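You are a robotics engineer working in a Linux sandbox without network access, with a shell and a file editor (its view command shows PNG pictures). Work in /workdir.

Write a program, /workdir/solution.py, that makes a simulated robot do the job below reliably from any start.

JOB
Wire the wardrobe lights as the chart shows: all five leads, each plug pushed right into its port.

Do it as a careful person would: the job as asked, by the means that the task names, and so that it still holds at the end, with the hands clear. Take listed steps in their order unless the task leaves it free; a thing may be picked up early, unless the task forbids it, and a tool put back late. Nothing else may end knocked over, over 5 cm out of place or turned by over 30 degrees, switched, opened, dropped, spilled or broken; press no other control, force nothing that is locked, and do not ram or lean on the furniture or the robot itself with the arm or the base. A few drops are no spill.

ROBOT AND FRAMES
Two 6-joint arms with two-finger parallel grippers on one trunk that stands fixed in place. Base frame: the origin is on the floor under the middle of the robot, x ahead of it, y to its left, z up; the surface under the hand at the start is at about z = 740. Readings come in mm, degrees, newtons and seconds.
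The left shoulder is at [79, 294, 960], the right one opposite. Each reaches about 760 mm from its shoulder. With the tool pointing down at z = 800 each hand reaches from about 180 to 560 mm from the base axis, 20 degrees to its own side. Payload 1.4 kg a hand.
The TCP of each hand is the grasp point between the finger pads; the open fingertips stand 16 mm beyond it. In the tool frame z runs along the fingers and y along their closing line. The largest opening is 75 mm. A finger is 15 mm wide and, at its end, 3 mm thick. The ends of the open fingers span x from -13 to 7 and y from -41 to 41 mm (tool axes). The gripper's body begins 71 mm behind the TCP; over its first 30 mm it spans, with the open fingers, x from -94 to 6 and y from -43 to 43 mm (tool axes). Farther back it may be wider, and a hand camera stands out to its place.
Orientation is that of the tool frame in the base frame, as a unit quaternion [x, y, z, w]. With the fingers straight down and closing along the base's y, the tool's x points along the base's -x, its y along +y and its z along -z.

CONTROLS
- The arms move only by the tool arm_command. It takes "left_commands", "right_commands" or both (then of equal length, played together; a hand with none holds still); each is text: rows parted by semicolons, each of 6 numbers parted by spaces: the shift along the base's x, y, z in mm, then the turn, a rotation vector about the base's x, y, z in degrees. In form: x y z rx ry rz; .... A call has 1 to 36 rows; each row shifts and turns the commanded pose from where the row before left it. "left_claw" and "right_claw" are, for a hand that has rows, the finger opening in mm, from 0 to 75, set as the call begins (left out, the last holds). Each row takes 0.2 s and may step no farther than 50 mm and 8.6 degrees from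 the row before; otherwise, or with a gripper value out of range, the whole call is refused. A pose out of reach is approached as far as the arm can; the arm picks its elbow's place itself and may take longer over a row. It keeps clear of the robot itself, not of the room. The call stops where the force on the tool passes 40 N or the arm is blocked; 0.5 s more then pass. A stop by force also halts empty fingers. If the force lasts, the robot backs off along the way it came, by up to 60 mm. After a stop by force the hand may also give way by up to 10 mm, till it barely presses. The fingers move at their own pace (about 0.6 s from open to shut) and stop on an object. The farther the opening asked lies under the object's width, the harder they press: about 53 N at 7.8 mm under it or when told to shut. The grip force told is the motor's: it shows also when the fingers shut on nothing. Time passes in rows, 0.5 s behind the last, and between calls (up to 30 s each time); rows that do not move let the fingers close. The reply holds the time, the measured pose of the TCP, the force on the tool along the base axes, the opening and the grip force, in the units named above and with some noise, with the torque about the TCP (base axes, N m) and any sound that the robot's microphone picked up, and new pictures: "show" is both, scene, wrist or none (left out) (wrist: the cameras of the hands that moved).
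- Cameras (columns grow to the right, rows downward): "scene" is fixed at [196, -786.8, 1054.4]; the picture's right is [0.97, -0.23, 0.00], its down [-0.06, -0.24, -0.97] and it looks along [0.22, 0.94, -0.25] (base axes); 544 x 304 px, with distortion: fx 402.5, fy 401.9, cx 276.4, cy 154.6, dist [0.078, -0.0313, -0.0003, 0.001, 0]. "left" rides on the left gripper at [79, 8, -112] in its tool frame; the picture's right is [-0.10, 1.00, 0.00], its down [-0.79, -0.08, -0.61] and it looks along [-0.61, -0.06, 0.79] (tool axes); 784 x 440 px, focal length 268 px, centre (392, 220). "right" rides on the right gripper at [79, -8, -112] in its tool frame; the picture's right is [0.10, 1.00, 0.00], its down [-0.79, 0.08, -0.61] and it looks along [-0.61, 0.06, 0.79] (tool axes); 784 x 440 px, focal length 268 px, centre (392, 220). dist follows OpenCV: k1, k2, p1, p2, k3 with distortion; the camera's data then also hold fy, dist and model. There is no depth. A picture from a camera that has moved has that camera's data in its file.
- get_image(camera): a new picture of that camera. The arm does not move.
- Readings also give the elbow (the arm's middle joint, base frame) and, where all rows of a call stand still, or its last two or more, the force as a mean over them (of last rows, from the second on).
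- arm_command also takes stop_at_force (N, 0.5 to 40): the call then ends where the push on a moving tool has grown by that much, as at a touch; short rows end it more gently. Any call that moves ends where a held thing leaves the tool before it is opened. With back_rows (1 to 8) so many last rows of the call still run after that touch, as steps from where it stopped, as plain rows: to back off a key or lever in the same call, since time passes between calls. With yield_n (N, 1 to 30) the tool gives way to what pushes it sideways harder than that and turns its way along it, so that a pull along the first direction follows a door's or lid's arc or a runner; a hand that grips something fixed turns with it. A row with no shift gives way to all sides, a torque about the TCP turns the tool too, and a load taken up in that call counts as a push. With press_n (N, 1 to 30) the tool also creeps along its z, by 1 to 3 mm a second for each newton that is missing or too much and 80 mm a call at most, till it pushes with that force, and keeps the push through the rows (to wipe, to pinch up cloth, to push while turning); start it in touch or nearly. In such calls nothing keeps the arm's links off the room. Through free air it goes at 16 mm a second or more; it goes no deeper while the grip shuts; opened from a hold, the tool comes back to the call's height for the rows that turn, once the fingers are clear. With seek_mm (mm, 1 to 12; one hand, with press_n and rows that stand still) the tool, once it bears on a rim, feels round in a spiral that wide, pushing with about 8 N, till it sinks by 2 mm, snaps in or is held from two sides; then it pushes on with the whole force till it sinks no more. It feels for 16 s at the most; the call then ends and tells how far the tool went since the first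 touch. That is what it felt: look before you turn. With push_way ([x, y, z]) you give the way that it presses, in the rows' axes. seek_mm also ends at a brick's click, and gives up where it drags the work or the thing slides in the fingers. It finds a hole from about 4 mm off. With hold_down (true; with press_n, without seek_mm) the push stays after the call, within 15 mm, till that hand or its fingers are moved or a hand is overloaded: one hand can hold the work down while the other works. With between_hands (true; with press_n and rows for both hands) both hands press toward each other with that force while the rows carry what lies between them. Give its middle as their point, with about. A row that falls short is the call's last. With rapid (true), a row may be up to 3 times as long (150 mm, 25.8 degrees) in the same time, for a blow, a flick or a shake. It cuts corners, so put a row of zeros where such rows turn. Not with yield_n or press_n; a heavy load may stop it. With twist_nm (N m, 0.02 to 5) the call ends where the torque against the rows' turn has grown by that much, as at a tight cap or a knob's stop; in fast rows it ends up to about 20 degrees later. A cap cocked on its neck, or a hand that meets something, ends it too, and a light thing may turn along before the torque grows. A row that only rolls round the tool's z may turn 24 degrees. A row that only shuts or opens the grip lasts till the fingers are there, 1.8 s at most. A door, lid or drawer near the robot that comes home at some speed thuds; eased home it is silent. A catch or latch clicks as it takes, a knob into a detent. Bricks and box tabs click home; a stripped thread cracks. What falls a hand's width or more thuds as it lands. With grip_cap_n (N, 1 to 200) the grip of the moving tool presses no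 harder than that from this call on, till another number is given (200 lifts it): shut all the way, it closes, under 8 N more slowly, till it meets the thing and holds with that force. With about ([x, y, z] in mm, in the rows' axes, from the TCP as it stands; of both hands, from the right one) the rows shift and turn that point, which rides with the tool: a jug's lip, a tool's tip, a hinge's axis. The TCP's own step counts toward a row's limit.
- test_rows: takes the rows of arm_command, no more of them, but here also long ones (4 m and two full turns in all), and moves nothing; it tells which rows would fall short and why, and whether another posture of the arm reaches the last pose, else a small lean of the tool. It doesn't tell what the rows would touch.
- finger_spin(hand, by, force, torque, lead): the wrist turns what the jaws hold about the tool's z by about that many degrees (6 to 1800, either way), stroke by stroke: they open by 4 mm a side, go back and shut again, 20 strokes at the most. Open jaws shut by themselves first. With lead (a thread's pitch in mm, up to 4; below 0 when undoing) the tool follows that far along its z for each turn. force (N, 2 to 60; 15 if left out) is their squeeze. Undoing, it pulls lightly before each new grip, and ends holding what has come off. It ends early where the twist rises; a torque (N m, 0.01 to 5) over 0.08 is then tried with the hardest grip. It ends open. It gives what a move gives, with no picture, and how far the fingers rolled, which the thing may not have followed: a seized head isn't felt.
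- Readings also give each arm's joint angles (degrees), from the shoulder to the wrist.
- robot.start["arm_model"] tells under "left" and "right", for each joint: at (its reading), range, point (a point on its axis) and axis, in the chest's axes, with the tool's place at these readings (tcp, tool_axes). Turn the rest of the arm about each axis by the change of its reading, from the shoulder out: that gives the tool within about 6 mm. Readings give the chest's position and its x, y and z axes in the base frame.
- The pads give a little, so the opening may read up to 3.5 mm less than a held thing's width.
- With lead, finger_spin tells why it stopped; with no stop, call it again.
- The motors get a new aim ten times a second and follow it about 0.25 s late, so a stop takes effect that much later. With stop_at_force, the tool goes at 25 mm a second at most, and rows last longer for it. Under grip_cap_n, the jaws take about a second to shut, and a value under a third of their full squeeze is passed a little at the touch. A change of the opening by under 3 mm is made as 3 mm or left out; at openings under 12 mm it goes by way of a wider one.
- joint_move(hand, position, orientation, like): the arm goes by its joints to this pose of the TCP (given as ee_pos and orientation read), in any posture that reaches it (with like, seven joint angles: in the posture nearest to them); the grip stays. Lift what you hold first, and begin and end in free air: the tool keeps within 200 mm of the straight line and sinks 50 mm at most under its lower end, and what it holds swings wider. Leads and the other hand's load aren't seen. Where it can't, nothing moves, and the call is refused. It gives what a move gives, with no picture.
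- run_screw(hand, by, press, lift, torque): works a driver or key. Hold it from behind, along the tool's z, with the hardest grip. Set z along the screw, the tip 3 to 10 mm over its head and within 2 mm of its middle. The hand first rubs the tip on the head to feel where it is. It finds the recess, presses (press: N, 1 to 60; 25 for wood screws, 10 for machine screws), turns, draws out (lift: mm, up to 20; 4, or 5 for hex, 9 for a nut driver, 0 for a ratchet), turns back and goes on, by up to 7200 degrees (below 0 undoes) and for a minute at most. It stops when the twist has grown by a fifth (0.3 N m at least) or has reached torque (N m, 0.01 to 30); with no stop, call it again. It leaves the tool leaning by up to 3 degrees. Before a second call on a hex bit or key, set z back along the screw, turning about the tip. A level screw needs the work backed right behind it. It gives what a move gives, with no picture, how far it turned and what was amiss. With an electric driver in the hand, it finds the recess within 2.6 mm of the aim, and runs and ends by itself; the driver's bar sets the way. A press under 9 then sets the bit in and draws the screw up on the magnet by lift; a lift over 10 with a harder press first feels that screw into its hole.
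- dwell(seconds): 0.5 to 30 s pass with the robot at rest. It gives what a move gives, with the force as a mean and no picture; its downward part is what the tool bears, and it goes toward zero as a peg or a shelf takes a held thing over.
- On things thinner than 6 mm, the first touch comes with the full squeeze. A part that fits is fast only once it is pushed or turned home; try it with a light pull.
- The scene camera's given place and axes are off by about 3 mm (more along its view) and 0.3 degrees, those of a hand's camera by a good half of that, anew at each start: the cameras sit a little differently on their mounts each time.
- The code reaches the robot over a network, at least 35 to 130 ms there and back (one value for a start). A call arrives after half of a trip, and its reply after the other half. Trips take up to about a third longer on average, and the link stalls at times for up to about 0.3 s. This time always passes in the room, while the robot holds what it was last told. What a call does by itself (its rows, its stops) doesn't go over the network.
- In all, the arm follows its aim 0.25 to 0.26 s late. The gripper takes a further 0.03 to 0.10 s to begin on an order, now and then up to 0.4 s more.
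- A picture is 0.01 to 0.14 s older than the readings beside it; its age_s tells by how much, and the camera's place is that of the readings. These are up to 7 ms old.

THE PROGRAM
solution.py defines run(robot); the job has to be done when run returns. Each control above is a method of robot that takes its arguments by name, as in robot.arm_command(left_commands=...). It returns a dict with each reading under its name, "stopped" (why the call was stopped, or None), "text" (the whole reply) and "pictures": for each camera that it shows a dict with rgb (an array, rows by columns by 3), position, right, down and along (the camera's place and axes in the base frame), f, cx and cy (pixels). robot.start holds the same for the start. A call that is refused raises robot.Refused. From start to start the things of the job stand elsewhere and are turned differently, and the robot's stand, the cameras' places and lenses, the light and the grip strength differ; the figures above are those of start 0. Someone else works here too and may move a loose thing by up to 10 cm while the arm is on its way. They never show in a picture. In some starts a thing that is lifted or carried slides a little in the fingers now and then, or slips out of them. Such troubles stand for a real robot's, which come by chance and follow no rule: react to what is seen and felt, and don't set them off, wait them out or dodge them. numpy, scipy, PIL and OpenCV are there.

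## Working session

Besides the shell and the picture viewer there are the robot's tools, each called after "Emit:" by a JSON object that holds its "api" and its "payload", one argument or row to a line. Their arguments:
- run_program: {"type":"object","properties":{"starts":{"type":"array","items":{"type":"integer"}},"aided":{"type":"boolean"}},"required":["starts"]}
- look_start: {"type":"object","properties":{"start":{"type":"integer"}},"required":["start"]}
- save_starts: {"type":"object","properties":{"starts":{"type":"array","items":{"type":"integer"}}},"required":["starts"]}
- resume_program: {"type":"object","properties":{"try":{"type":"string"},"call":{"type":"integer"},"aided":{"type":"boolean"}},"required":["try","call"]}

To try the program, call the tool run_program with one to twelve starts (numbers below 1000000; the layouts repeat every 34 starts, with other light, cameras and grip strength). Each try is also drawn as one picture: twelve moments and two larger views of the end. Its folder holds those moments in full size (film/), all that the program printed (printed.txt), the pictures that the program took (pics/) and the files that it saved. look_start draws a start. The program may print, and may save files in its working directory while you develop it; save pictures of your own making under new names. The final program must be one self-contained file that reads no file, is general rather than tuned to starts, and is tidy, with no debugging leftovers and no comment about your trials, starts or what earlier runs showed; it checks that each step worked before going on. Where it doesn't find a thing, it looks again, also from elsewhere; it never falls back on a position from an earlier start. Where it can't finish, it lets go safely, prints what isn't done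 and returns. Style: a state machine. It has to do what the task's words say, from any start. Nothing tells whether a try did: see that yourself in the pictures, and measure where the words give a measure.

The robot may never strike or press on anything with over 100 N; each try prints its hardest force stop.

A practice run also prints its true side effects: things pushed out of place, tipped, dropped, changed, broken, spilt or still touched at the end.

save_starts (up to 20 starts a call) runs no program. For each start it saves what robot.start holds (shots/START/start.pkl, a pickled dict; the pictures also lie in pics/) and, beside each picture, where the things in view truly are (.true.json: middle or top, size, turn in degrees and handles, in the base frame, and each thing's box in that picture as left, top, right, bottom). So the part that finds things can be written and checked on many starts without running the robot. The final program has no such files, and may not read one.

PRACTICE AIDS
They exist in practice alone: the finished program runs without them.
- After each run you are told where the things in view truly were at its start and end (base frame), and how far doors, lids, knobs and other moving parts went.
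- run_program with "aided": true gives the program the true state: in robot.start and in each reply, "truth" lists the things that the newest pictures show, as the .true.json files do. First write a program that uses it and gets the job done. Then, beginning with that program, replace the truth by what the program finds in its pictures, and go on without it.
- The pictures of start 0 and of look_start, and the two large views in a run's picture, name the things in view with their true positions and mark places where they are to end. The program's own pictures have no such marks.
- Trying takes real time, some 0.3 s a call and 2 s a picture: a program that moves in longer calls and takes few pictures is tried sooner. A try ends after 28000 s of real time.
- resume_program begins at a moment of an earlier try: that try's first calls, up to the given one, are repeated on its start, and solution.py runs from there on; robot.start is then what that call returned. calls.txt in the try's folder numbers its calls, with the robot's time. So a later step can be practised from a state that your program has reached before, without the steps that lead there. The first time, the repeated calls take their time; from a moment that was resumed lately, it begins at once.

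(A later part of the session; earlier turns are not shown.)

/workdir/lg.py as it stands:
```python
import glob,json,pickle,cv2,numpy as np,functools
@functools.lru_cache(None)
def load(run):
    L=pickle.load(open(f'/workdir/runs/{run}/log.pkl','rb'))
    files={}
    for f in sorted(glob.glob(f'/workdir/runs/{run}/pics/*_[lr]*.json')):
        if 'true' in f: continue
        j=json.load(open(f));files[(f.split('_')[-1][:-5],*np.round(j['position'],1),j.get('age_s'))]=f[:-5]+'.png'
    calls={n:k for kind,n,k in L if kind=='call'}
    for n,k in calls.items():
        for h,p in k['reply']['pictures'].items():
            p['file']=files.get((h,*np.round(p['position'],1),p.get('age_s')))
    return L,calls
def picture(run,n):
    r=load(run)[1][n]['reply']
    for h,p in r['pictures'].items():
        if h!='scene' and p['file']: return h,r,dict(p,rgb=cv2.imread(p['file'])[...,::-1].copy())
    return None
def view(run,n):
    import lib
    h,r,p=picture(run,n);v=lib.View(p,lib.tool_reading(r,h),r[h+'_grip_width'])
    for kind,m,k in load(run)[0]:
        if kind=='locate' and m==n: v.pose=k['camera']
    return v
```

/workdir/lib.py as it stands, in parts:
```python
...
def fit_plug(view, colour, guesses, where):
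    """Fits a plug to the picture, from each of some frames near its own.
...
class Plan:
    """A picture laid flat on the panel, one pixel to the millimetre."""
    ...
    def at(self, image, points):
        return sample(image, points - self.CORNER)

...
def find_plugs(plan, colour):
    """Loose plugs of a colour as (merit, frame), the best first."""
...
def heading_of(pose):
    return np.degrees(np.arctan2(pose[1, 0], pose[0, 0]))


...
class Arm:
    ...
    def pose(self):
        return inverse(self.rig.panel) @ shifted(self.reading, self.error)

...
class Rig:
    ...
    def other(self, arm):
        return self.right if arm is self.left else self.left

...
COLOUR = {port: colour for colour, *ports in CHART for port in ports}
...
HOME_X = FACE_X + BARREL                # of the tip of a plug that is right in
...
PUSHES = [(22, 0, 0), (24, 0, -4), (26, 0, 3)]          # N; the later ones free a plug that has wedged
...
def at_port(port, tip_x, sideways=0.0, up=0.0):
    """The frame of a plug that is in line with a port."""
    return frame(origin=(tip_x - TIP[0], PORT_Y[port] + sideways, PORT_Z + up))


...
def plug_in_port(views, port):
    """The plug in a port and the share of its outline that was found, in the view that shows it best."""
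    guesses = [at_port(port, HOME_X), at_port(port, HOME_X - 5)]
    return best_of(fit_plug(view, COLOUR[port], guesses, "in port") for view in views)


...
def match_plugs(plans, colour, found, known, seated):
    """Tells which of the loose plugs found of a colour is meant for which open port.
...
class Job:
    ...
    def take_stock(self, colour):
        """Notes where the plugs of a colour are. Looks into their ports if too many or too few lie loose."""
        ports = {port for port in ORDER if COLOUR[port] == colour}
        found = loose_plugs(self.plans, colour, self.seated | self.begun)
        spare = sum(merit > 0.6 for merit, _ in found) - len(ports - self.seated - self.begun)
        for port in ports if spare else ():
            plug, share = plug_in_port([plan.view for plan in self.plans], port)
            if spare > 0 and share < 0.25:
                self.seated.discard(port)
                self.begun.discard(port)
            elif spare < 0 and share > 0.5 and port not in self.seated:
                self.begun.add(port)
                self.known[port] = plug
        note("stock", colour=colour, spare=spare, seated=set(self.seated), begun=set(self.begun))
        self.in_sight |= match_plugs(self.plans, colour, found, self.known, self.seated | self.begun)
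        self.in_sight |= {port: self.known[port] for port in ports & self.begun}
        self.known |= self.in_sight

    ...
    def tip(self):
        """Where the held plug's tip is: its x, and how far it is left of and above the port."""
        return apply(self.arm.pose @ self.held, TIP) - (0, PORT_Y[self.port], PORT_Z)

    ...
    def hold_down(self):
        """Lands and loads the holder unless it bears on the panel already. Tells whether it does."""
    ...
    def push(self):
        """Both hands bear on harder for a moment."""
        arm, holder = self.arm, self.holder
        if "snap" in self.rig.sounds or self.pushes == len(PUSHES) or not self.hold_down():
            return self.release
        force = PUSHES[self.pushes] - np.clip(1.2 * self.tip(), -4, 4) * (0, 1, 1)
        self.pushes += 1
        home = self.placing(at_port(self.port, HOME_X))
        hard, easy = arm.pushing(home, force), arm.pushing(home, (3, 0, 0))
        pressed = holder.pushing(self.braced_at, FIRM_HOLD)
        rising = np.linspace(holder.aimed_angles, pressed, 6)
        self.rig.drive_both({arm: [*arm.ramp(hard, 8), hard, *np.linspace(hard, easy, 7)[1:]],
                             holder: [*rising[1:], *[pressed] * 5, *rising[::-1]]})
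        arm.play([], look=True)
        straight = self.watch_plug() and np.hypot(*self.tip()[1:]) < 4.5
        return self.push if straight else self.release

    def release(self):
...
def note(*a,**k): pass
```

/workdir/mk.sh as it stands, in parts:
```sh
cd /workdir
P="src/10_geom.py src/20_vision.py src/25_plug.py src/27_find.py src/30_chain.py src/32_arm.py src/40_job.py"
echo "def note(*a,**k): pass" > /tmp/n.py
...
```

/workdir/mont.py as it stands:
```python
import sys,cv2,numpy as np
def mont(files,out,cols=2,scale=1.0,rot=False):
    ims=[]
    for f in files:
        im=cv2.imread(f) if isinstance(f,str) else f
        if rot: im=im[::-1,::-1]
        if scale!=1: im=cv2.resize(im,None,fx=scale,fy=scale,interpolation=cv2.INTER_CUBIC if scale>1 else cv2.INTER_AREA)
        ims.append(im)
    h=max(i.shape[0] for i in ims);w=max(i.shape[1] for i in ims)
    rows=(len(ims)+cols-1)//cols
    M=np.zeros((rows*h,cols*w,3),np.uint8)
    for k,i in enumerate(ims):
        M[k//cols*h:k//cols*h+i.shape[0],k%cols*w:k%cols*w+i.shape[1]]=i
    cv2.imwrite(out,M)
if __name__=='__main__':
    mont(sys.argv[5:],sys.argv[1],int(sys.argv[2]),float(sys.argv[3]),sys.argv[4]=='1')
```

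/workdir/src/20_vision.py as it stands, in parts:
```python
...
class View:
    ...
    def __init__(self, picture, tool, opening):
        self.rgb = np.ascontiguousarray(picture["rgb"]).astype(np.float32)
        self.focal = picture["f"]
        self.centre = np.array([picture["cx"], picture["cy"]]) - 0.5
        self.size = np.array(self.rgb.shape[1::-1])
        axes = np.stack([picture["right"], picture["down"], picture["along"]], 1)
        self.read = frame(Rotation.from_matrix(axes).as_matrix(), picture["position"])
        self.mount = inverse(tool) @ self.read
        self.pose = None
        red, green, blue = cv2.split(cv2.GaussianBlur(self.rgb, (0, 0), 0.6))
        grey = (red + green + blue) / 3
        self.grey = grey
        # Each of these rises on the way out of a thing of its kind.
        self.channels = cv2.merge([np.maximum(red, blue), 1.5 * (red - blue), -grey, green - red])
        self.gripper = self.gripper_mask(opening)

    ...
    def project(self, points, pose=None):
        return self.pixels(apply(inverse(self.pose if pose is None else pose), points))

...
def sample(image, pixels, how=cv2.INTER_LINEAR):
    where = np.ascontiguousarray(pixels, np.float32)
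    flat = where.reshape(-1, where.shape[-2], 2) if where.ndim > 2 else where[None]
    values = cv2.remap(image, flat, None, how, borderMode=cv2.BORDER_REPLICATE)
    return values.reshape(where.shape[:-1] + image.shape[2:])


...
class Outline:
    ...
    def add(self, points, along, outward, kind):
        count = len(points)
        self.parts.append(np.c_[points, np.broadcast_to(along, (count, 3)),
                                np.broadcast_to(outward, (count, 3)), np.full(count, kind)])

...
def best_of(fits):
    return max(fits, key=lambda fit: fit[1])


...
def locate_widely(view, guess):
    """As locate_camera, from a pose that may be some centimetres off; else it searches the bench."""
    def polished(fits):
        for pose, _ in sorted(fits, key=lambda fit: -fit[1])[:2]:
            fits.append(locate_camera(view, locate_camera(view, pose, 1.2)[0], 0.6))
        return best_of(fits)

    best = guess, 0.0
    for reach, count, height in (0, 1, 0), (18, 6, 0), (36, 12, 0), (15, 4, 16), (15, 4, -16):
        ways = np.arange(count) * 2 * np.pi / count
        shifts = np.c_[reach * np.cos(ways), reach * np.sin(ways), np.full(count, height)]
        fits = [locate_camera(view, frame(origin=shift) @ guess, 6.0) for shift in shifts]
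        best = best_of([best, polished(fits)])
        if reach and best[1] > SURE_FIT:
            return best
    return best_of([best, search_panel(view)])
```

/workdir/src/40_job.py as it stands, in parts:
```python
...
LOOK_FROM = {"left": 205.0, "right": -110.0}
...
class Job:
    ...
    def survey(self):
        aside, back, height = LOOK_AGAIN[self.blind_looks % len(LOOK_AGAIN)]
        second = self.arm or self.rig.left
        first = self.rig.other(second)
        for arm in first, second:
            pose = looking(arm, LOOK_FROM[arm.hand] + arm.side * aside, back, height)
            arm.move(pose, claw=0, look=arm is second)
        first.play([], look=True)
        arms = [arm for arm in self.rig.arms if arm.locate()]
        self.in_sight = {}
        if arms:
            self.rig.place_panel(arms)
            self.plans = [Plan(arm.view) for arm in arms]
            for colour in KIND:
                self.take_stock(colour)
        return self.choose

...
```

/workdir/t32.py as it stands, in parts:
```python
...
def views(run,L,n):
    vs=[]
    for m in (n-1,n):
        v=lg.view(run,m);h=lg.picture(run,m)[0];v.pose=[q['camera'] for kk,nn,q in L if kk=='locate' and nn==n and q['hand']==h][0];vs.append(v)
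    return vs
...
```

View /workdir/v/a.png

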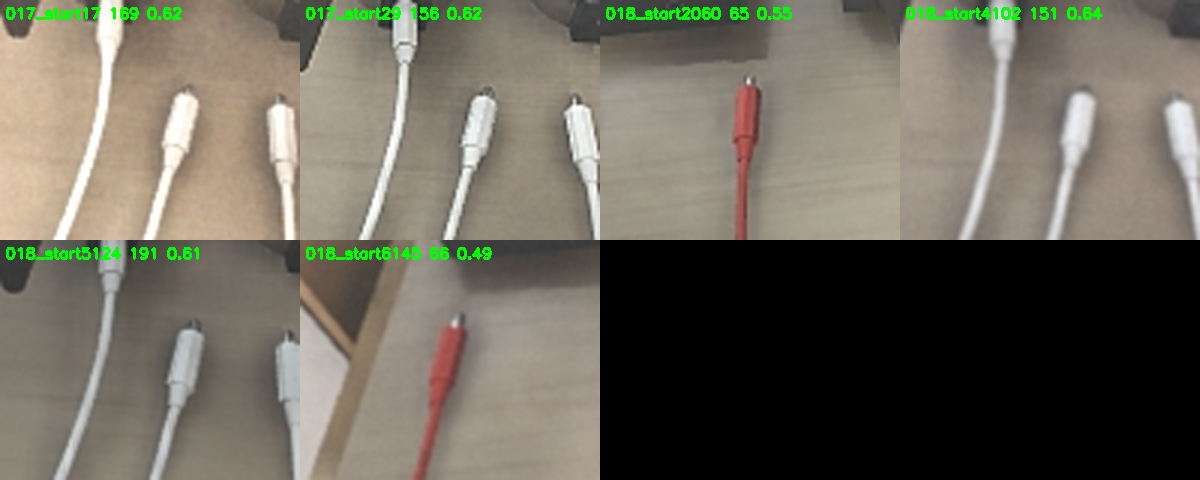

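```bash
cd /workdir && python3 - <<'E'
s=open('src/40_job.py').read()
def rep(a,b,cnt=1):
    global s
    assert s.count(a)==cnt,(a,s.count(a))
    s=s.replace(a,b)
a=s.index('        spare = sum(merit > 0.6');b=s.index('        self.in_sight |= match_plugs(')
s=s[:a]+'''        merits, expected = np.array([merit for merit, _ in found]), len(ports - self.seated - self.begun)
        for port in ports:
            plug, share = plug_in_port([plan.view for plan in self.plans], port)
            if np.sum(merits > 0.78) > expected and share < 0.2:
                self.seated.discard(port)
                self.begun.discard(port)
            elif np.sum(merits > 0.5) < expected and share > 0.5 and port not in self.seated:
                self.begun.add(port)
                self.known[port] = plug
        note("stock", colour=colour, spare=int(np.sum(merits > 0.78) > expected) - int(np.sum(merits > 0.5) < expected), seated=set(self.seated), begun=set(self.begun))
'''+s[b:]
rep('''        """Notes where the plugs of a colour are. Looks into their ports if too many or too few lie loose."""''',
    '''        """Notes where the plugs of a colour are. If too many or too few lie loose, their ports tell why."""''')
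rep('''        """Both hands bear on harder for a moment."""
        arm, holder = self.arm, self.holder
        if "snap" in self.rig.sounds or self.pushes == len(PUSHES) or not self.hold_down():
            return self.release
''','''        """Both hands bear on harder for a moment, till the plug has snapped in and goes no farther."""
        arm, holder, snapped = self.arm, self.holder, "snap" in self.rig.sounds
        if snapped and self.tip()[0] > HOME_X - 0.8 or self.pushes == len(PUSHES) or not self.hold_down():
            return self.release
''')
rep('''        return self.push if straight else self.release
''','''        return self.push if straight and not snapped else self.release
''')
open('src/40_job.py','w').write(s)
s=open('src/20_vision.py').read()
rep('''        best = best_of([best, polished(fits)])
''','''        pose, share = polished(fits)
        if share > best[1] + 0.03:
            best = pose, share
''')
open('src/20_vision.py','w').write(s)
E
sh mk.sh "LIMIT=11;MAXCALLS=500"; python3 - <<'E'
import lg,numpy as np,lib
from lib import *
exec(open('t32.py').read().split('def crop')[0].split('ims=[];out=[]')[1])
_f=lib.fit_plug
def f(v,c,g,w):
    r=_f(v,c,g,w);print('    guess',np.r_[g[0][:2,3],heading_of(g[0])].round(1),'fit',np.r_[r[0][:2,3],heading_of(r[0])].round(1),'share',round(float(r[1]),2));return r
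lib.fit_plug=f
for run,n in (('018_start6145',66),('018_start2060',65)):
    L,calls=lg.load(run)
    for v in views(run,L,n):
        p=Plan(v);print(run,[round(float(m),2) for m,_ in find_plugs(p,'red')],'tint',p.at(p.narrow['red'],np.array([[31.,285],[31,365]])),'rgb',sample(v.rgb,v.project(np.array([[31.,285,6],[31,265,0]]))).round())
E
```

```text
    guess [ 32.  365.2   0. ] fit [ 30.4 364.6   0.9] share 0.49
    guess [ 31.5 285.6   0. ] fit [ 30.8 285.2  -1. ] share 0.54
    guess [-67.  289.1 -45. ] fit [-65.4 291.5 -41.5] share 0.31
    guess [ -40.2  283.7 -180. ] fit [ -38.7  280.4 -178.2] share 0.33
    guess [ -69.5  358.3 -165. ] fit [ -68.1  355.8 -160.1] share 0.28
    guess [ -30.2  284.7 -172.5] fit [ -29.9  281.3 -171.7] share 0.3
    guess [ -44.1  362.8 -180. ] fit [ -44.5  360.5 -175.9] share 0.36
    guess [-84.4 317.  105. ] fit [-82.6 318.3 106.3] share 0.37
018_start6145 [0.54, 0.49] tint [0.65661275 0.584126  ] rgb [[186.  84.  81.]
 [179. 169. 153.]]
    guess [ 29. 285.   0.] fit [3.110e+01 2.846e+02 1.000e-01] share 0.53
    guess [ 21.  365.6   7.5] fit [ 22.5 363.5   7.6] share 0.39
    guess [ -55.1  280.6 -180. ] fit [-55.7 278.1 179.7] share 0.15
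    guess [ -53.1  358.7 -172.5] fit [ -52.8  354.  -168.8] share 0.34
    guess [ -34.2  360.7 -180. ] fit [ -33.   354.7 -178.8] share 0.29
    guess [ -15.3  281.6 -172.5] fit [ -15.6  276.9 -173.5] share 0.29
    guess [ -33.2  281.1 -172.5] fit [ -33.6  282.  -172.2] share 0.09
018_start6145 [0.51] tint [0.49435967 0.31636772] rgb [[144.  80.  78.]
 [158. 146. 130.]]
    guess [ 33.4 366.2   0. ] fit [ 30.7 365.4   1. ] share 0.6
    guess [ 31.  285.6   0. ] fit [ 3.090e+01  2.854e+02 -2.000e-01] share 0.55
    guess [-62.1 287.1 -37.5] fit [-61.2 289.2 -36.6] share 0.3
    guess [ -76.   354.3 -150. ] fit [ -75.1  351.9 -147. ] share 0.29
    guess [ -31.2  284.6 -172.5] fit [ -31.2  281.5 -173.7] share 0.36
    guess [ -42.2  363.7 -180. ] fit [ -42.4  361.2 -178.7] share 0.32
    guess [-84.5 318.  105. ] fit [-83.  320.5 105.7] share 0.35
018_start2060 [0.6, 0.55] tint [0.6070003 0.5665709] rgb [[163.  78.  74.]
 [151. 146. 133.]]
    guess [ 22.  366.6   7.5] fit [ 22.4 364.5   7.2] share 0.36
    guess [ 19.5 286.    7.5] fit [ 20.8 284.8   6.4] share 0.38
    guess [ -13.3  283.  -172.5] fit [ -14.1  277.8 -173.3] share 0.31
    guess [ -68.5  357.1 -165. ] fit [ -69.8  355.3 -167.6] share 0.1
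    guess [ -41.7  361.6 -180. ] fit [ -42.8  355.8 -177.9] share 0.29
    guess [ -40.7  281.5 -180. ] fit [-40.8 285.9 177.5] share 0.26
018_start2060 [0.31, 0.31] tint [0.41872168 0.40623283] rgb [[134.  75.  72.]
 [154. 143. 129.]]
```

```bash
cd /workdir && cat > t33.py <<'E'
import lg,glob,numpy as np,cv2
from lib import *
exec(open('t32.py').read().split('def crop')[0].split('ims=[];out=[]')[1])
np.set_printoptions(suppress=True,precision=2,linewidth=200)
K=(1,.75,.5,.25);R={'sur':[],'spot':[],'held':[],'port':[]}
def shares(v,g,w):
    r,gr,b=cv2.split(cv2.GaussianBlur(v.rgb,(0,0),.6));o=[]
    for k in K: v.channels[...,3]=gr-k*r;p,s=fit_plug(v,'red',[g],w);o.append((s,np.linalg.norm(p[:3,3]-g[:3,3])))
    return o
for d in sorted(glob.glob('runs/01[4578]_*')):
    run=d[5:];L,calls=lg.load(run);c=0;port=None
    for kind,n,k in L:
        if kind=='state': port=k['port']
        if kind=='match' and k['colour']=='red' and c<3:
            c+=1;v=views(run,L,n);v=max(v,key=lambda v:v.pose[1,3])
            for m,p in k['found'][:2]: R['sur'].append(shares(v,p,'on panel'))
        if port and COLOUR[port]=='red':
            if kind=='spot': R['spot'].append(shares(lg.view(run,n),k['plug'],'on panel'))
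            if kind=='grasped': R['held'].append(shares(lg.view(run,n),k['plug'],'just taken'))
            if kind=='released': R['port'].append(shares(lg.view(run,n),at_port(port,k['tip'][0]),'in port'))
for w,r in R.items():
    r=np.array(r);print(w,len(r))
    for i,k in enumerate(K): print('  ',k,np.percentile(r[:,i,0],[0,5,50]),np.percentile(r[:,i,1],[50,100]))
E
python3 t33.py
```

```text
sur 138
   1 [0.48 0.5  0.71] [0.1  0.55]
   0.75 [0.75 0.78 0.84] [0.21 0.69]
   0.5 [0.77 0.8  0.84] [0.29 0.94]
   0.25 [0.76 0.8  0.84] [0.38 1.39]
spot 105
   1 [0.56 0.59 0.74] [0.04 0.54]
   0.75 [0.66 0.74 0.8 ] [0.11 0.54]
   0.5 [0.53 0.65 0.78] [0.21 0.98]
   0.25 [0.38 0.53 0.74] [0.29 1.69]
held 52
   1 [0.5  0.6  0.73] [0.04 0.11]
   0.75 [0.45 0.56 0.68] [0.08 0.27]
   0.5 [0.33 0.39 0.56] [0.28 0.86]
   0.25 [0.16 0.24 0.46] [0.43 1.29]
port 47
   1 [0.72 0.76 0.8 ] [0.13 0.51]
   0.75 [0.69 0.7  0.75] [0.19 0.66]
   0.5 [0.39 0.48 0.61] [0.45 1.26]
   0.25 [0.09 0.17 0.34] [0.89 1.91]
```

```bash
cd /workdir && python3 - <<'E'
s=open('src/20_vision.py').read()
assert 'green - red])' in s
s=s.replace('green - red])','green - 0.8 * red])');open('src/20_vision.py','w').write(s)
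s=open('src/40_job.py').read()
a='''        second = self.arm or self.rig.left
        first = self.rig.other(second)
'''
assert a in s
s=s.replace(a,'''        # The arm that is farther over on the other's side makes room first.
        first, second = sorted(self.rig.arms, key=lambda arm: arm.side * (arm.pose[1, 3] - LOOK_FROM[arm.hand]))
''');open('src/40_job.py','w').write(s)
E
sh mk.sh "LIMIT=11;MAXCALLS=500"; python3 rep.py 018_start5124 29 39 | grep -v share | cut -c1-250;  python3 rep.py 015_start12 163 171 | grep -v share | cut -c1-250
```

```text
 29 r t92.6 rows4 F [-0.9 -1.3  0.1] Fo [ 1.4 -0.8  0.2] w 9.4 
     G [ 25.7 167.1   4.9] lag [-0.1 -1.7 -2.4 -0.4  0.2 -0.1]
     loc r 0.62 G [ 25.8 167.4   4.8] jump [ 0.1  0.4 -0.1] [-0.  -0.2 -0.1] cpu 0.1
     grasped G in plug [-6.3 -0.6 -0.7] 0.38 [ 32.1 168.1   5.5   0.4]
== carry SPLITTER IN
 30 r t95.3 rows10 F [-1.3 -1.1  0.3] Fo [ 1.4 -0.4  0.6] w 9.4 
     G [38.8 78.8 31.3] lag [ 2.5  0.2 -3.   0.2  0.2 -0.1]
     loc r 0.62 G [29.4 79.3 32. ] jump [-9.4  0.5  0.7] [0.2 0.1 0.2] cpu 0.2
     tip [58.2  0.1 15.7] refit [58.1  0.1 15.5] 0.55 rot [-0.  -0.1  0.3] drot [-0.   0.4 -0. ]
== brace SPLITTER IN
 31 l t97.4 rows6 F [-0.1  0.1  0.8] Fo [-1.2 -0.8  0. ] w 0.0 
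     G [-87.6 259.8  58. ] lag [-2.2  0.4 -3.   0.1  0.6 -0.6]
     loc l 0.62 G [-83.7 260.8  55.4] jump [ 3.9  1.1 -2.6] [ 0.5 -0.4  0.3] cpu 0.1
     brace (array([-90., 260.,   5.]), array([ 0., -0., -1.]))
 32 l t99.3 rows5 F [0.3 0.  0.8] Fo [-1.3 -1.1  0.1] w 0.0 
     G [-88.5 260.7  21.6] lag [-1.4 -0.5 -4.6 -0.1  0.7 -0.6]
 33 l t101.9 rows10 F [-0.3  0.8  8.8] Fo [-1.3 -0.6  0.4] w 0.0 
     G [-87.1 260.    3.5] lag [ -2.8   0.3 -11.5  -0.2   0.6  -0.6]
 34 l t103.9 rows7 F [ 5.5 -0.1 17.5] Fo [-1.4 -1.   0.3] w 0.0 
     G [-91.1 262.8   3.8] lag [-37.8  11.8 -14.4   2.2   7.8   0.8]
 35 l t107.5 rows15 F [-1.4  0.6 10.7] Fo [-0.9 -0.5  0.1] w 0.0 
     G [-86.4 260.4   3.6] lag [ -0.7  -0.3 -13.1  -0.2  -0.2   0. ]
 36 l t109.5 rows7 F [ 4.7 -0.2 17. ] Fo [-1.1 -1.   0.4] w 0.0 
     G [-89.7 262.4   4.5] lag [-38.2  12.4 -15.2   2.2   7.8   0.8]
 37 l t113.1 rows15 F [-0.8 -0.5 10.4] Fo [-1.1 -1.   0.3] w 0.0 
     G [-86.4 260.7   3.6] lag [ -0.1  -0.2 -13.   -0.1  -0.3  -0. ]
 38 l t115.1 rows7 F [ 4.7 -0.3 17. ] Fo [-1.3 -0.6  0.1] w 0.0 
     G [-90.2 262.2   4.4] lag [-37.1  12.5 -15.1   2.    7.7   0.7]
== set_down SPLITTER IN
 39 r t116.5 rows4 F [ 0.6 -0.   0.7] Fo [ 4.6 -0.6 17.3] w 9.4 
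     G [23.8 82.3 23.8] lag [-2.8 -2.6 -7.5 -0.7  0.5 -0.3]
 163 r t470.3 rows8 F [-3.  -2.5 -0. ] Fo [ 1.5 -0.9  0.4] w 9.3 
     G [39.8  2.4 33.6] lag [ 1.7 -1.9 -4.3 -0.6  0.4  0.1]
     loc r 0.54 G [42.2  1.3 32.9] jump [ 2.4 -1.1 -0.7] [-0.2 -0.1  0.1] cpu 0.1
     tip [70.7  0.8 15.9] refit [70.   0.9 17. ] 0.87 rot [ 0.4 -0.5  0. ] drot [-0.   0.2 -0.3]
== brace SPLITTER 2
 164 l t472.3 rows6 F [0.6 0.1 0.7] Fo [-2.2 -2.5  0. ] w 0.0 
     G [-96.  169.2  55.5] lag [-3.8  1.  -0.5 -0.1  0.8 -0.7]
     loc l 0.64 G [-96.8 170.2  56.7] jump [-0.8  1.   1.2] [-0.2  0.4  0.5] cpu 0.2
     brace (array([-110.,  180.,    5.]), array([ 0., -0., -1.]))
 165 l t474.3 rows5 F [-0.2 -0.8  1. ] Fo [-2.1 -1.8 -0.2] w 0.0 
     G [-107.2  177.5   18.4] lag [-2.6  2.7 -1.5  0.1  0.5 -0. ]
 166 l t476.8 rows10 F [-0.8  0.4 11.6] Fo [-2.4 -1.7 -0.2] w 0.0 
     G [-106.8  178.1    4.9] lag [ -3.    2.1 -13.    0.1   0.5   0.1]
 167 l t478.8 rows7 F [ 6.5 -0.7 16. ] Fo [-2.  -1.9  0.3] w 0.0 
     G [-112.7  179.     5. ] lag [-44.1  14.  -12.3   2.5   9.1   0.3]
 168 l t482.7 rows17 F [-0.  -0.2 12.7] Fo [-2.  -1.9 -0.1] w 0.0 
     G [-106.7  177.9    5.2] lag [ -0.1   0.2 -13.2  -0.   -0.2  -0. ]
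 169 l t484.7 rows7 F [ 4.8 -1.1 15.2] Fo [-2.1 -1.9 -0.4] w 0.0 
     G [-112.3  179.2    5. ] lag [-44.1  13.5 -12.2   2.5   9.    0.3]
 170 l t488.6 rows17 F [-1.4  0.1 10.8] Fo [-1.8 -1.7 -0.1] w 0.0 
     G [-106.6  178.1    5.3] lag [ -0.1  -0.2 -13.1  -0.   -0.1  -0.1]
 171 l t490.6 rows7 F [ 5.7 -1.3 14.1] Fo [-1.8 -1.9 -0.1] w 0.0 
     G [-112.8  179.5    5. ] lag [-43.3  13.3 -12.1   2.5   9.    0.4]
== set_down SPLITTER 2
```

```bash
cd /workdir && wc -l src/* && cat mk.sh build.sh && grep -n "lead" src/40_job.py | head -60
```

```text
   62 src/10_geom.py
  294 src/20_vision.py
   69 src/25_plug.py
  101 src/27_find.py
   44 src/30_chain.py
  229 src/32_arm.py
  450 src/40_job.py
   76 src/x_base.py
   81 src/x_exp1.py
   74 src/x_exp2.py
   73 src/x_exp3.py
   30 src/x_exp4.py
   13 src/x_exp5.py
   55 src/x_log.py
 1651 total
cd /workdir
P="src/10_geom.py src/20_vision.py src/25_plug.py src/27_find.py src/30_chain.py src/32_arm.py src/40_job.py"
echo "def note(*a,**k): pass" > /tmp/n.py
./build.sh lib.py $P /tmp/n.py
echo "$1" > /tmp/o.py
./build.sh solution.py $P /tmp/o.py src/x_log.py
#!/bin/bash
# joins the parts: build.sh out part...
out=$1; shift
python3 - "$out" "$@" <<'P'
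import sys
open(sys.argv[1],'w').write('\n\n\n'.join(open(f).read().strip('\n') for f in sys.argv[2:])+'\n')
P
67:    The two ends of a lead have to be joined by its cord, and a plug lies about where it was known.
69:    leads = [ports for kind, *ports in CHART if kind == colour and not seated >= set(ports)]
70:    wanted = [port for ports in leads for port in ports if port not in seated]
71:    fixed = [port for ports in leads for port in ports if port in seated]
77:    if len(leads) > 1:
83:    cost = np.zeros(len(choices)) + sum(cords[chosen[first], chosen[second]] for first, second in leads)
345:            if holder.lead > 50:
352:        return holder.lead > 50
445:        print("Not done: no plug is right in " + ", ".join(missing) if missing else "All five leads are plugged in.")
```

```bash
cd /workdir && cat src/40_job.py
```

```text
# ----------------------------------------------------------------------------------------------
# The job
# ----------------------------------------------------------------------------------------------
CHART = [("red", "DRIVER OUT", "SWITCH IN"), ("black", "SWITCH OUT", "SPLITTER IN")]
CHART += [("white", f"SPLITTER {number}", f"LIGHT {number}") for number in (1, 2, 3)]
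COLOUR = {port: colour for colour, *ports in CHART for port in ports}
# In this order the plugs clear the way to the ports for one another.
ORDER = ["SPLITTER 1", "SPLITTER IN", "SWITCH OUT", "DRIVER OUT", "SWITCH IN",
         "LIGHT 1", "SPLITTER 2", "LIGHT 3", "SPLITTER 3", "LIGHT 2"]
HOME_X = FACE_X + BARREL                # of the tip of a plug that is right in
TAKE_AT = np.array([-6.0, 0, 0])        # where the grip takes a plug, in the plug's frame
LOOK_FROM = {"left": 205.0, "right": -110.0}
LOOK_AGAIN = [(0, 0, 305), (60, -30, 340), (-50, 40, 290), (120, -60, 350)]    # aside, ahead, height
HOLD_DOWN = np.array([-7.0, 0, -16])    # N, on the panel by the idle hand
LONGEST_LEAD = 105.0                    # of a command at rest over its hand; more counts as blocked
FIRM_HOLD = 1.25 * HOLD_DOWN            # for as long as a push lasts
# Where to feel for a port, in turn: to its left and above it.
PROBES = [(0, 0.7), (0, 0.7), (0, 2.2), (0, -1), (1.5, 0.7), (-1.5, 0.7)]
PUSHES = [(22, 0, 0), (24, 0, -4), (26, 0, 3)]          # N; the later ones free a plug that has wedged
FOUND = 0.42                            # share of a plug's outline that shows it to be there
ATTEMPTS = 6


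def at_port(port, tip_x, sideways=0.0, up=0.0):
    """The frame of a plug that is in line with a port."""
    return frame(origin=(tip_x - TIP[0], PORT_Y[port] + sideways, PORT_Z + up))


def taking(plug, tilt):
    return hand_at(apply(plug, TAKE_AT), tilt, heading_of(plug))


def looking(arm, y, back=0.0, height=305.0):
    """A pose from which the arm's camera sees the panel from its front edge to the ports."""
    for tilt in (6, 12, 0, 18, 25):
        pose = hand_at((0, 0, 0), tilt)
        eye = np.array([back - 150 - height * np.tan(np.radians(tilt - 2)), y, height])
        pose = moved(pose, *(eye - apply(pose, CAMERA)))
        if arm.reaches(pose):
            return pose
    return hand_at(apply(inverse(arm.rig.panel), (300, 180 * arm.side, 940)), 10)


def plug_in_port(views, port):
    """The plug in a port and the share of its outline that was found, in the view that shows it best."""
    guesses = [at_port(port, HOME_X), at_port(port, HOME_X - 5)]
    return best_of(fit_plug(view, COLOUR[port], guesses, "in port") for view in views)


def loose_plugs(plans, colour, seated):
    """Each loose plug of a colour once, as (merit, frame), the best first."""
    found = []
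    for plan in plans:
        taken = plan.under(np.array([at_port(port, HOME_X)[:3, 3] for port in seated]).reshape(-1, 3))
        found += [(merit, plug) for merit, plug in find_plugs(plan, colour)
                  if np.all(np.linalg.norm(taken - plug[:2, 3], axis=1) > 16)]
    single = []
    for merit, plug in sorted(found, key=lambda entry: -entry[0]):
        if all(np.linalg.norm(plug[:2, 3] - other[:2, 3]) > 11 for _, other in single):
            single.append((merit, plug))
    return single


def match_plugs(plans, colour, found, known, seated):
    """Tells which of the loose plugs found of a colour is meant for which open port.

    The two ends of a lead have to be joined by its cord, and a plug lies about where it was known.
    """
    leads = [ports for kind, *ports in CHART if kind == colour and not seated >= set(ports)]
    wanted = [port for ports in leads for port in ports if port not in seated]
    fixed = [port for ports in leads for port in ports if port in seated]
    found = found[:len(wanted) + 2]
    if not (wanted and found):
        return {}
    plugs = [plug for _, plug in found] + [at_port(port, HOME_X) for port in fixed]
    cords = np.full((len(plugs) + 1,) * 2, LOST / 2)         # the last stands for a plug not found
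    if len(leads) > 1:
        traced = np.min([[follow_cord(plan, plugs, i) for i in range(len(plugs))] for plan in plans], 0)
        cords[:-1, :-1] = (traced + traced.T) / 2
    options = [*range(len(found))] + [-1] * max(2, len(wanted) - len(found))
    choices = np.array(list(itertools.permutations(options, len(wanted))))
    chosen = dict(zip(wanted, choices.T)) | {port: len(found) + i for i, port in enumerate(fixed)}
    cost = np.zeros(len(choices)) + sum(cords[chosen[first], chosen[second]] for first, second in leads)
    for port in wanted:
        each = [12 * (0.75 - merit) + ((plug[1, 3] - PORT_Y[port]) / 200) ** 2 for merit, plug in found]
        if port in known:
            each += np.minimum([np.linalg.norm(plug[:2, 3] - known[port][:2, 3]) / 10 for _, plug in found], 4)
        cost += np.r_[each, 8.5][chosen[port]]
    note("match", colour=colour, found=found, cords=cords, best=choices[cost.argmin()], wanted=wanted, fixed=fixed)
    return {port: plugs[index] for port, index in zip(wanted, choices[cost.argmin()]) if index >= 0}


class Job:
    """A state machine: each state is a method that returns the next one."""

    def __init__(self, robot):
        self.rig = Rig(robot)
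        self.known = {}                 # for each open port, where its plug was last seen
        self.in_sight = {}              # those of them that the last survey showed
        self.seated = set()
        self.begun = set()              # the ports with a plug part of the way in
        self.attempts = dict.fromkeys(ORDER, 0)
        self.blind_looks = 0
        self.plans = []
        self.port = self.arm = self.holder = self.tilt = None
        self.held = None                # the plug's frame in the tool's
        self.braced_at = None           # the holder's pose while it is on the panel
        self.misses = []                # the tip's x each time that it met the face instead of the port
        self.pushes = 0

    def run(self):
        state = self.find_panel
        while state:
            note("state", name=state.__name__, port=self.port)
            state = state()

    # ---- looking ----
    def find_panel(self):
        arms = [arm for arm in self.rig.arms if arm.locate()]
        if arms:
            self.rig.place_panel(arms)
        return self.survey

    def survey(self):
        aside, back, height = LOOK_AGAIN[self.blind_looks % len(LOOK_AGAIN)]
        # The arm that is farther over on the other's side makes room first.
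        first, second = sorted(self.rig.arms, key=lambda arm: arm.side * (arm.pose[1, 3] - LOOK_FROM[arm.hand]))
        for arm in first, second:
            pose = looking(arm, LOOK_FROM[arm.hand] + arm.side * aside, back, height)
            arm.move(pose, claw=0, look=arm is second)
        first.play([], look=True)
        arms = [arm for arm in self.rig.arms if arm.locate()]
        self.in_sight = {}
        if arms:
            self.rig.place_panel(arms)
            self.plans = [Plan(arm.view) for arm in arms]
            for colour in KIND:
                self.take_stock(colour)
        return self.choose

    def take_stock(self, colour):
        """Notes where the plugs of a colour are. If too many or too few lie loose, their ports tell why."""
        ports = {port for port in ORDER if COLOUR[port] == colour}
        found = loose_plugs(self.plans, colour, self.seated | self.begun)
        merits, expected = np.array([merit for merit, _ in found]), len(ports - self.seated - self.begun)
        for port in ports:
            plug, share = plug_in_port([plan.view for plan in self.plans], port)
            if np.sum(merits > 0.78) > expected and share < 0.2:
                self.seated.discard(port)
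                self.begun.discard(port)
            elif np.sum(merits > 0.5) < expected and share > 0.5 and port not in self.seated:
                self.begun.add(port)
                self.known[port] = plug
        note("stock", colour=colour, spare=int(np.sum(merits > 0.78) > expected) - int(np.sum(merits > 0.5) < expected), seated=set(self.seated), begun=set(self.begun))
        self.in_sight |= match_plugs(self.plans, colour, found, self.known, self.seated | self.begun)
        self.in_sight |= {port: self.known[port] for port in ports & self.begun}
        self.known |= self.in_sight

    def choose(self):
        ports = [port for port in ORDER if port not in self.seated and self.attempts[port] < ATTEMPTS]
        for port in sorted((port for port in ports if port in self.in_sight), key=self.drawback):
            way = self.way_for(port)
            if way:
                self.port, (self.arm, self.tilt) = port, way
                self.holder = self.rig.other(self.arm)
                self.attempts[port] += 1
                self.blind_looks = 0
                return self.approach
        self.blind_looks += 1
        return self.survey if ports and self.blind_looks < 8 else self.finish

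    def drawback(self, port):
        """Rises for a port that has given trouble, or in front of which another plug lies."""
        others = [apply(plug, [TAIL, TIP]) for other, plug in self.in_sight.items() if other != port]
        blocked = any(abs(y - PORT_Y[port]) < 22 and x > 20 for ends in others for x, y, _ in ends)
        return self.attempts[port] // 2 + blocked

    def way_for(self, port):
        """The arm and the tilt with which a port's plug can be taken and put in, if there are any."""
        plug = self.known[port]
        middle = apply(self.rig.panel, (60, (plug[1, 3] + 2 * PORT_Y[port]) / 3, 0))
        for arm in self.rig.arms[::1 if middle[1] > 0 else -1]:
            for tilt in (20, 15, 10, 25, 30, 5, 0):
                poses = [taking(plug, tilt), taking(at_port(port, HOME_X), tilt)]
                if all(arm.reaches(moved(pose, z=up)) for pose in poses for up in (0, 45)):
                    return arm, tilt
        return None

    # ---- taking a plug ----
    def spot_plug(self):
        """Fits the plug to the working hand's picture. Tells whether it is near where it was known."""
        if not self.arm.locate():
            return False
        if self.port in self.begun:
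            plug, share = plug_in_port([self.arm.view], self.port)
        else:
            guesses = [self.known[self.port] @ frame(origin=(*step, 0)) for step in grid((0, -5, 5), (0, -5, 5))]
            plug, share = fit_plug(self.arm.view, COLOUR[self.port], guesses, "on panel")
        note("spot", plug=plug, share=share, before=self.known[self.port])
        if share > FOUND:
            self.known[self.port] = plug
        return share > FOUND

    def approach(self):
        arm, idle, plug = self.arm, self.holder, self.known[self.port]
        nearest = max(idle.side * plug[1, 3], idle.side * PORT_Y[self.port])
        if idle.side * idle.pose[1, 3] < nearest + 230:
            idle.move(looking(idle, idle.side * min(nearest + 230, 345)))
        arm.move(moved(taking(plug, self.tilt), z=50), claw=24, look=True)
        if self.spot_plug():
            return self.grasp
        self.begun.discard(self.port)
        return self.withdraw

    def grasp(self):
        arm = self.arm
        for _ in range(3):
            steady = arm.settle(moved(taking(self.known[self.port], self.tilt), z=17), look=True)
            if not self.spot_plug():
                return self.withdraw
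            if steady:
                break
        depth = 2 if self.port in self.begun else max(3, 4 - arm.usual_grip[2])
        arm.land(moved(taking(self.known[self.port], self.tilt), z=-depth))
        arm.play([], claw=0, look=True)
        if not (self.watch_plug() and self.find_held()):
            return self.let_go
        self.misses, self.pushes, self.rig.sounds = [], 0, ""
        return self.brace if self.port in self.begun else self.carry

    def find_held(self):
        """Finds the plug just taken, and tells whether it is well held."""
        arm, was, lay = self.arm, self.known[self.port][:3, 3], self.port not in self.begun
        # The fingers have turned it into their line, and pushed it into their middle.
        across = unit(arm.pose[:3, 1] * (1, 1, 0))
        middle = was + across * (across @ (apply(arm.pose, GRIP) - was))
        axes = np.c_[np.cross(across, (0, 0, 1)), across, (0, 0, 1)]
        asides = [arm.usual_grip[1]] if arm.grips else (-2, 0, 2)
        plug, share = fit_plug(arm.view, COLOUR[self.port],
                               [frame(axes, middle - aside * across) for aside in asides], "just taken")
        self.held = inverse(arm.pose) @ plug
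        note("grasped", held=self.held, share=share, plug=plug)
        grip = apply(inverse(self.held), GRIP)
        _, aside, above = grip - arm.usual_grip
        askew = abs(heading_of(plug)) > 25      # then the camera sees too little to be sure of its height
        if share < 0.15 or not -13 < grip[0] < -1 or lay and above > (3.5 if askew or not arm.grips else 2.5):
            return False
        if lay and share > 0.5 and not askew:
            arm.grips.append(grip)
        elif arm.grips:
            self.held = self.held @ frame(origin=(0, aside, 0))
        if lay and askew:
            self.shift_held(2, (0.75 if arm.grips else 0.5) * above)
        return True

    def shift_held(self, axis, amount):
        """Corrects the held plug by so much on one axis, moving it along the camera's line of sight."""
        plug = self.arm.pose @ self.held
        sight = plug[:3, 3] - apply(self.arm.pose, CAMERA)
        self.held = inverse(self.arm.pose) @ moved(plug, *(sight * amount / sight[axis]))
        note("shifted", axis=axis, amount=amount)

    def holding(self):
        return 7.5 < self.arm.opening < 12.0

    # ---- bringing it to its port ----
    def placing(self, plug):
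        """The tool's pose that brings the held plug to this frame."""
        return plug @ inverse(self.held)

    def tip(self):
        """Where the held plug's tip is: its x, and how far it is left of and above the port."""
        return apply(self.arm.pose @ self.held, TIP) - (0, PORT_Y[self.port], PORT_Z)

    def entered(self):
        """Whether the tip is in the port, rather than before it or on the face around it."""
        depth, *aside = self.tip()
        return depth > FACE_X + 1.5 + 0.6 * max(0, np.hypot(*aside) - 1)

    def watch_plug(self):
        """Finds the hand in the last picture. Tells whether that worked, and the plug is still held."""
        return self.holding() and self.arm.locate()

    def follow_slip(self):
        """Takes the plug's new place if it has clearly moved in the fingers, and tells whether so."""
        before = self.arm.pose @ self.held
        plug, share = fit_plug(self.arm.view, COLOUR[self.port], [before], "in fingers")
        slipped = share > 0.55 and np.linalg.norm(apply(plug, TIP) - apply(before, TIP)) > 3.5
        if slipped:
            self.held = inverse(self.arm.pose) @ plug
            note("followed")
        return slipped

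    def carry(self):
        arm = self.arm
        lifted = moved(arm.pose, z=32)
        arm.move(lifted, self.placing(at_port(self.port, 55, up=20)), self.placing(at_port(self.port, 70, up=12)),
                 stride=20, look=True)
        return self.brace if self.watch_plug() else self.set_down

    # ---- holding the panel down, as it would else slide away under the push ----
    def bracing(self, plans, near=None):
        """A pose for the idle hand on a bare part of the panel, as near in line with the port as may be."""
        holder = self.holder
        spots = grid(range(-140, 61, 10), range(-380, 381, 10))
        aside = holder.side * (spots[:, 1] - PORT_Y[self.port])
        cost = aside + 0.1 * np.abs(spots[:, 0]) + 1000 * (aside < 60)
        for plan in plans:
            clutter = cv2.dilate(np.max(list(plan.narrow.values()), 0), disc(31))
            cost += 300 * (plan.at(clutter, spots) > 0.25)
        if near is not None:
            cost += np.linalg.norm(spots - near[:2, 3], axis=1)
        working = [self.placing(at_port(self.port, x)) for x in (70, HOME_X + 5)]
        shoulder = apply(inverse(self.rig.panel), holder.chain.points[0])
        for x, y in spots[np.argsort(cost)[:500]]:
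            heading = np.clip(np.degrees(np.arctan2(y - shoulder[1], x - shoulder[0])), -60, 60)
            for tilt in (15, 0, 30):
                pose = hand_at((x, y, 5), tilt, heading)
                poses = pose, moved(pose, z=50)
                if (all(gap_between(one, other) > 45 for one in poses for other in working)
                        and all(map(holder.reaches, poses))
                        and clear_of_trunk(holder.chain.forward(holder.pushing(pose, FIRM_HOLD))[0])):
                    return pose
        return None

    def brace(self):
        holder = self.holder
        pose = self.bracing(self.plans)
        if pose is not None:
            holder.move(moved(pose, z=50), claw=0, look=True)
            if holder.locate():
                pose = self.bracing([Plan(holder.view)], pose)
        note("brace", pose=pose)
        if pose is not None:
            holder.move(moved(pose, z=50), moved(pose, z=12), stride=20)
            self.braced_at = pose
        if pose is not None and self.hold_down():
            return self.push if self.port in self.begun else self.enter
        return self.release if self.port in self.begun else self.set_down

    def hold_down(self):
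        """Lands and loads the holder unless it bears on the panel already. Tells whether it does."""
        holder = self.holder
        for _ in range(3):
            if holder.lead > 50:
                break
            holder.play([holder.reading_for(moved(self.braced_at, z=-13))], stride=3.5)
            self.braced_at = holder.pose
            full = holder.chain.forward(holder.pushing(self.braced_at, HOLD_DOWN))[0]
            share = min(1, LONGEST_LEAD / np.linalg.norm(full[:3, 3] - holder.reading[:3, 3]))
            holder.drive(*holder.ramp(holder.pushing(self.braced_at, share * HOLD_DOWN), 5))
        return holder.lead > 50

    # ---- putting it in ----
    def enter(self):
        arm, probe = self.arm, PROBES[len(self.misses)]
        for _ in range(3):
            steady = arm.settle(self.placing(at_port(self.port, FACE_X - 6, *probe)), look=True)
            if not self.watch_plug():
                return self.set_down
            if self.misses and self.tip()[0] > self.misses[-1] - 2 and not steady:
                return self.push        # the tip does not come back, so it is in the port after all
            if not self.follow_slip() and steady:
                break
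        if not self.hold_down():
            return self.set_down
        unloaded = arm.error
        at_face = self.placing(at_port(self.port, FACE_X + 2, *probe))
        touch, light = arm.angles_for(at_face), arm.pushing(at_face, (4, 0, 0))
        inside = arm.pushing(self.placing(at_port(self.port, FACE_X + 5)), (11, 0, 0))
        arm.drive(*arm.ramp(touch, 2), *(touch + SHAKE[:16]), *np.linspace(touch, light, 3)[1:],
                  *(light + SHAKE[4:12]), *np.linspace(light, inside, 5)[1:], look=True)
        if not self.watch_plug():
            return self.set_down
        if self.entered():
            return self.push
        self.shift_held(0, np.clip(FACE_X - 0.4 - self.tip()[0], 0, 4))      # the tip is on the face
        self.misses.append(self.tip()[0])
        arm.error = unloaded
        return self.enter if len(self.misses) < len(PROBES) else self.set_down

    def push(self):
        """Both hands bear on harder for a moment, till the plug has snapped in and goes no farther."""
        arm, holder, snapped = self.arm, self.holder, "snap" in self.rig.sounds
        if snapped and self.tip()[0] > HOME_X - 0.8 or self.pushes == len(PUSHES) or not self.hold_down():
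            return self.release
        force = PUSHES[self.pushes] - np.clip(1.2 * self.tip(), -4, 4) * (0, 1, 1)
        self.pushes += 1
        home = self.placing(at_port(self.port, HOME_X))
        hard, easy = arm.pushing(home, force), arm.pushing(home, (3, 0, 0))
        pressed = holder.pushing(self.braced_at, FIRM_HOLD)
        rising = np.linspace(holder.aimed_angles, pressed, 6)
        self.rig.drive_both({arm: [*arm.ramp(hard, 8), hard, *np.linspace(hard, easy, 7)[1:]],
                             holder: [*rising[1:], *[pressed] * 5, *rising[::-1]]})
        arm.play([], look=True)
        straight = self.watch_plug() and np.hypot(*self.tip()[1:]) < 4.5
        return self.push if straight and not snapped else self.release

    def release(self):
        """Lets the plug go, and looks how far it is in."""
        arm, port = self.arm, self.port
        arm.drive(arm.angles)
        arm.play([], claw=30)
        arm.move(moved(arm.pose, -4, 0, 35), stride=12, look=True)
        arm.locate()
        plug, share = plug_in_port([arm.view], port)
        depth = apply(plug, TIP)[0]
        note("released", tip=apply(plug, TIP) - (0, PORT_Y[self.port], PORT_Z), share=share, sounds=self.rig.sounds)
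        self.begun.discard(port)
        if "snap" in self.rig.sounds:
            home = share > 0.3 and (depth > HOME_X - 3 or share < 0.7)
        else:
            home = share > FOUND and depth > HOME_X - 1.2
        if home:
            self.seated.add(port)
        elif share > FOUND:
            self.begun.add(port)
        self.known[port] = at_port(port, depth)
        return self.withdraw

    def set_down(self):
        """Lays the plug down in front of its port, to take it anew."""
        if self.holding():
            self.known[self.port] = lying(20, PORT_Y[self.port], 0)
            self.arm.move(self.placing(at_port(self.port, 50)), stride=12)
            self.arm.land(self.placing(self.known[self.port]))
        return self.let_go

    def let_go(self):
        self.arm.play([], claw=24)
        return self.withdraw

    def withdraw(self):
        arm, holder = self.arm, self.holder
        height = apply(arm.pose, GRIP)[2]
        if height < 40:
            arm.move(moved(arm.pose, -5, 0, 60 - height), stride=20)
        if self.braced_at is not None:
            holder.move(holder.pose, moved(holder.pose, x=10, z=70), stride=30)
        self.held = self.braced_at = None
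        return self.survey

    def finish(self):
        missing = [port for port in ORDER if port not in self.seated]
        print("Not done: no plug is right in " + ", ".join(missing) if missing else "All five leads are plugged in.")
        return None


def run(robot):
    Job(robot).run()
```

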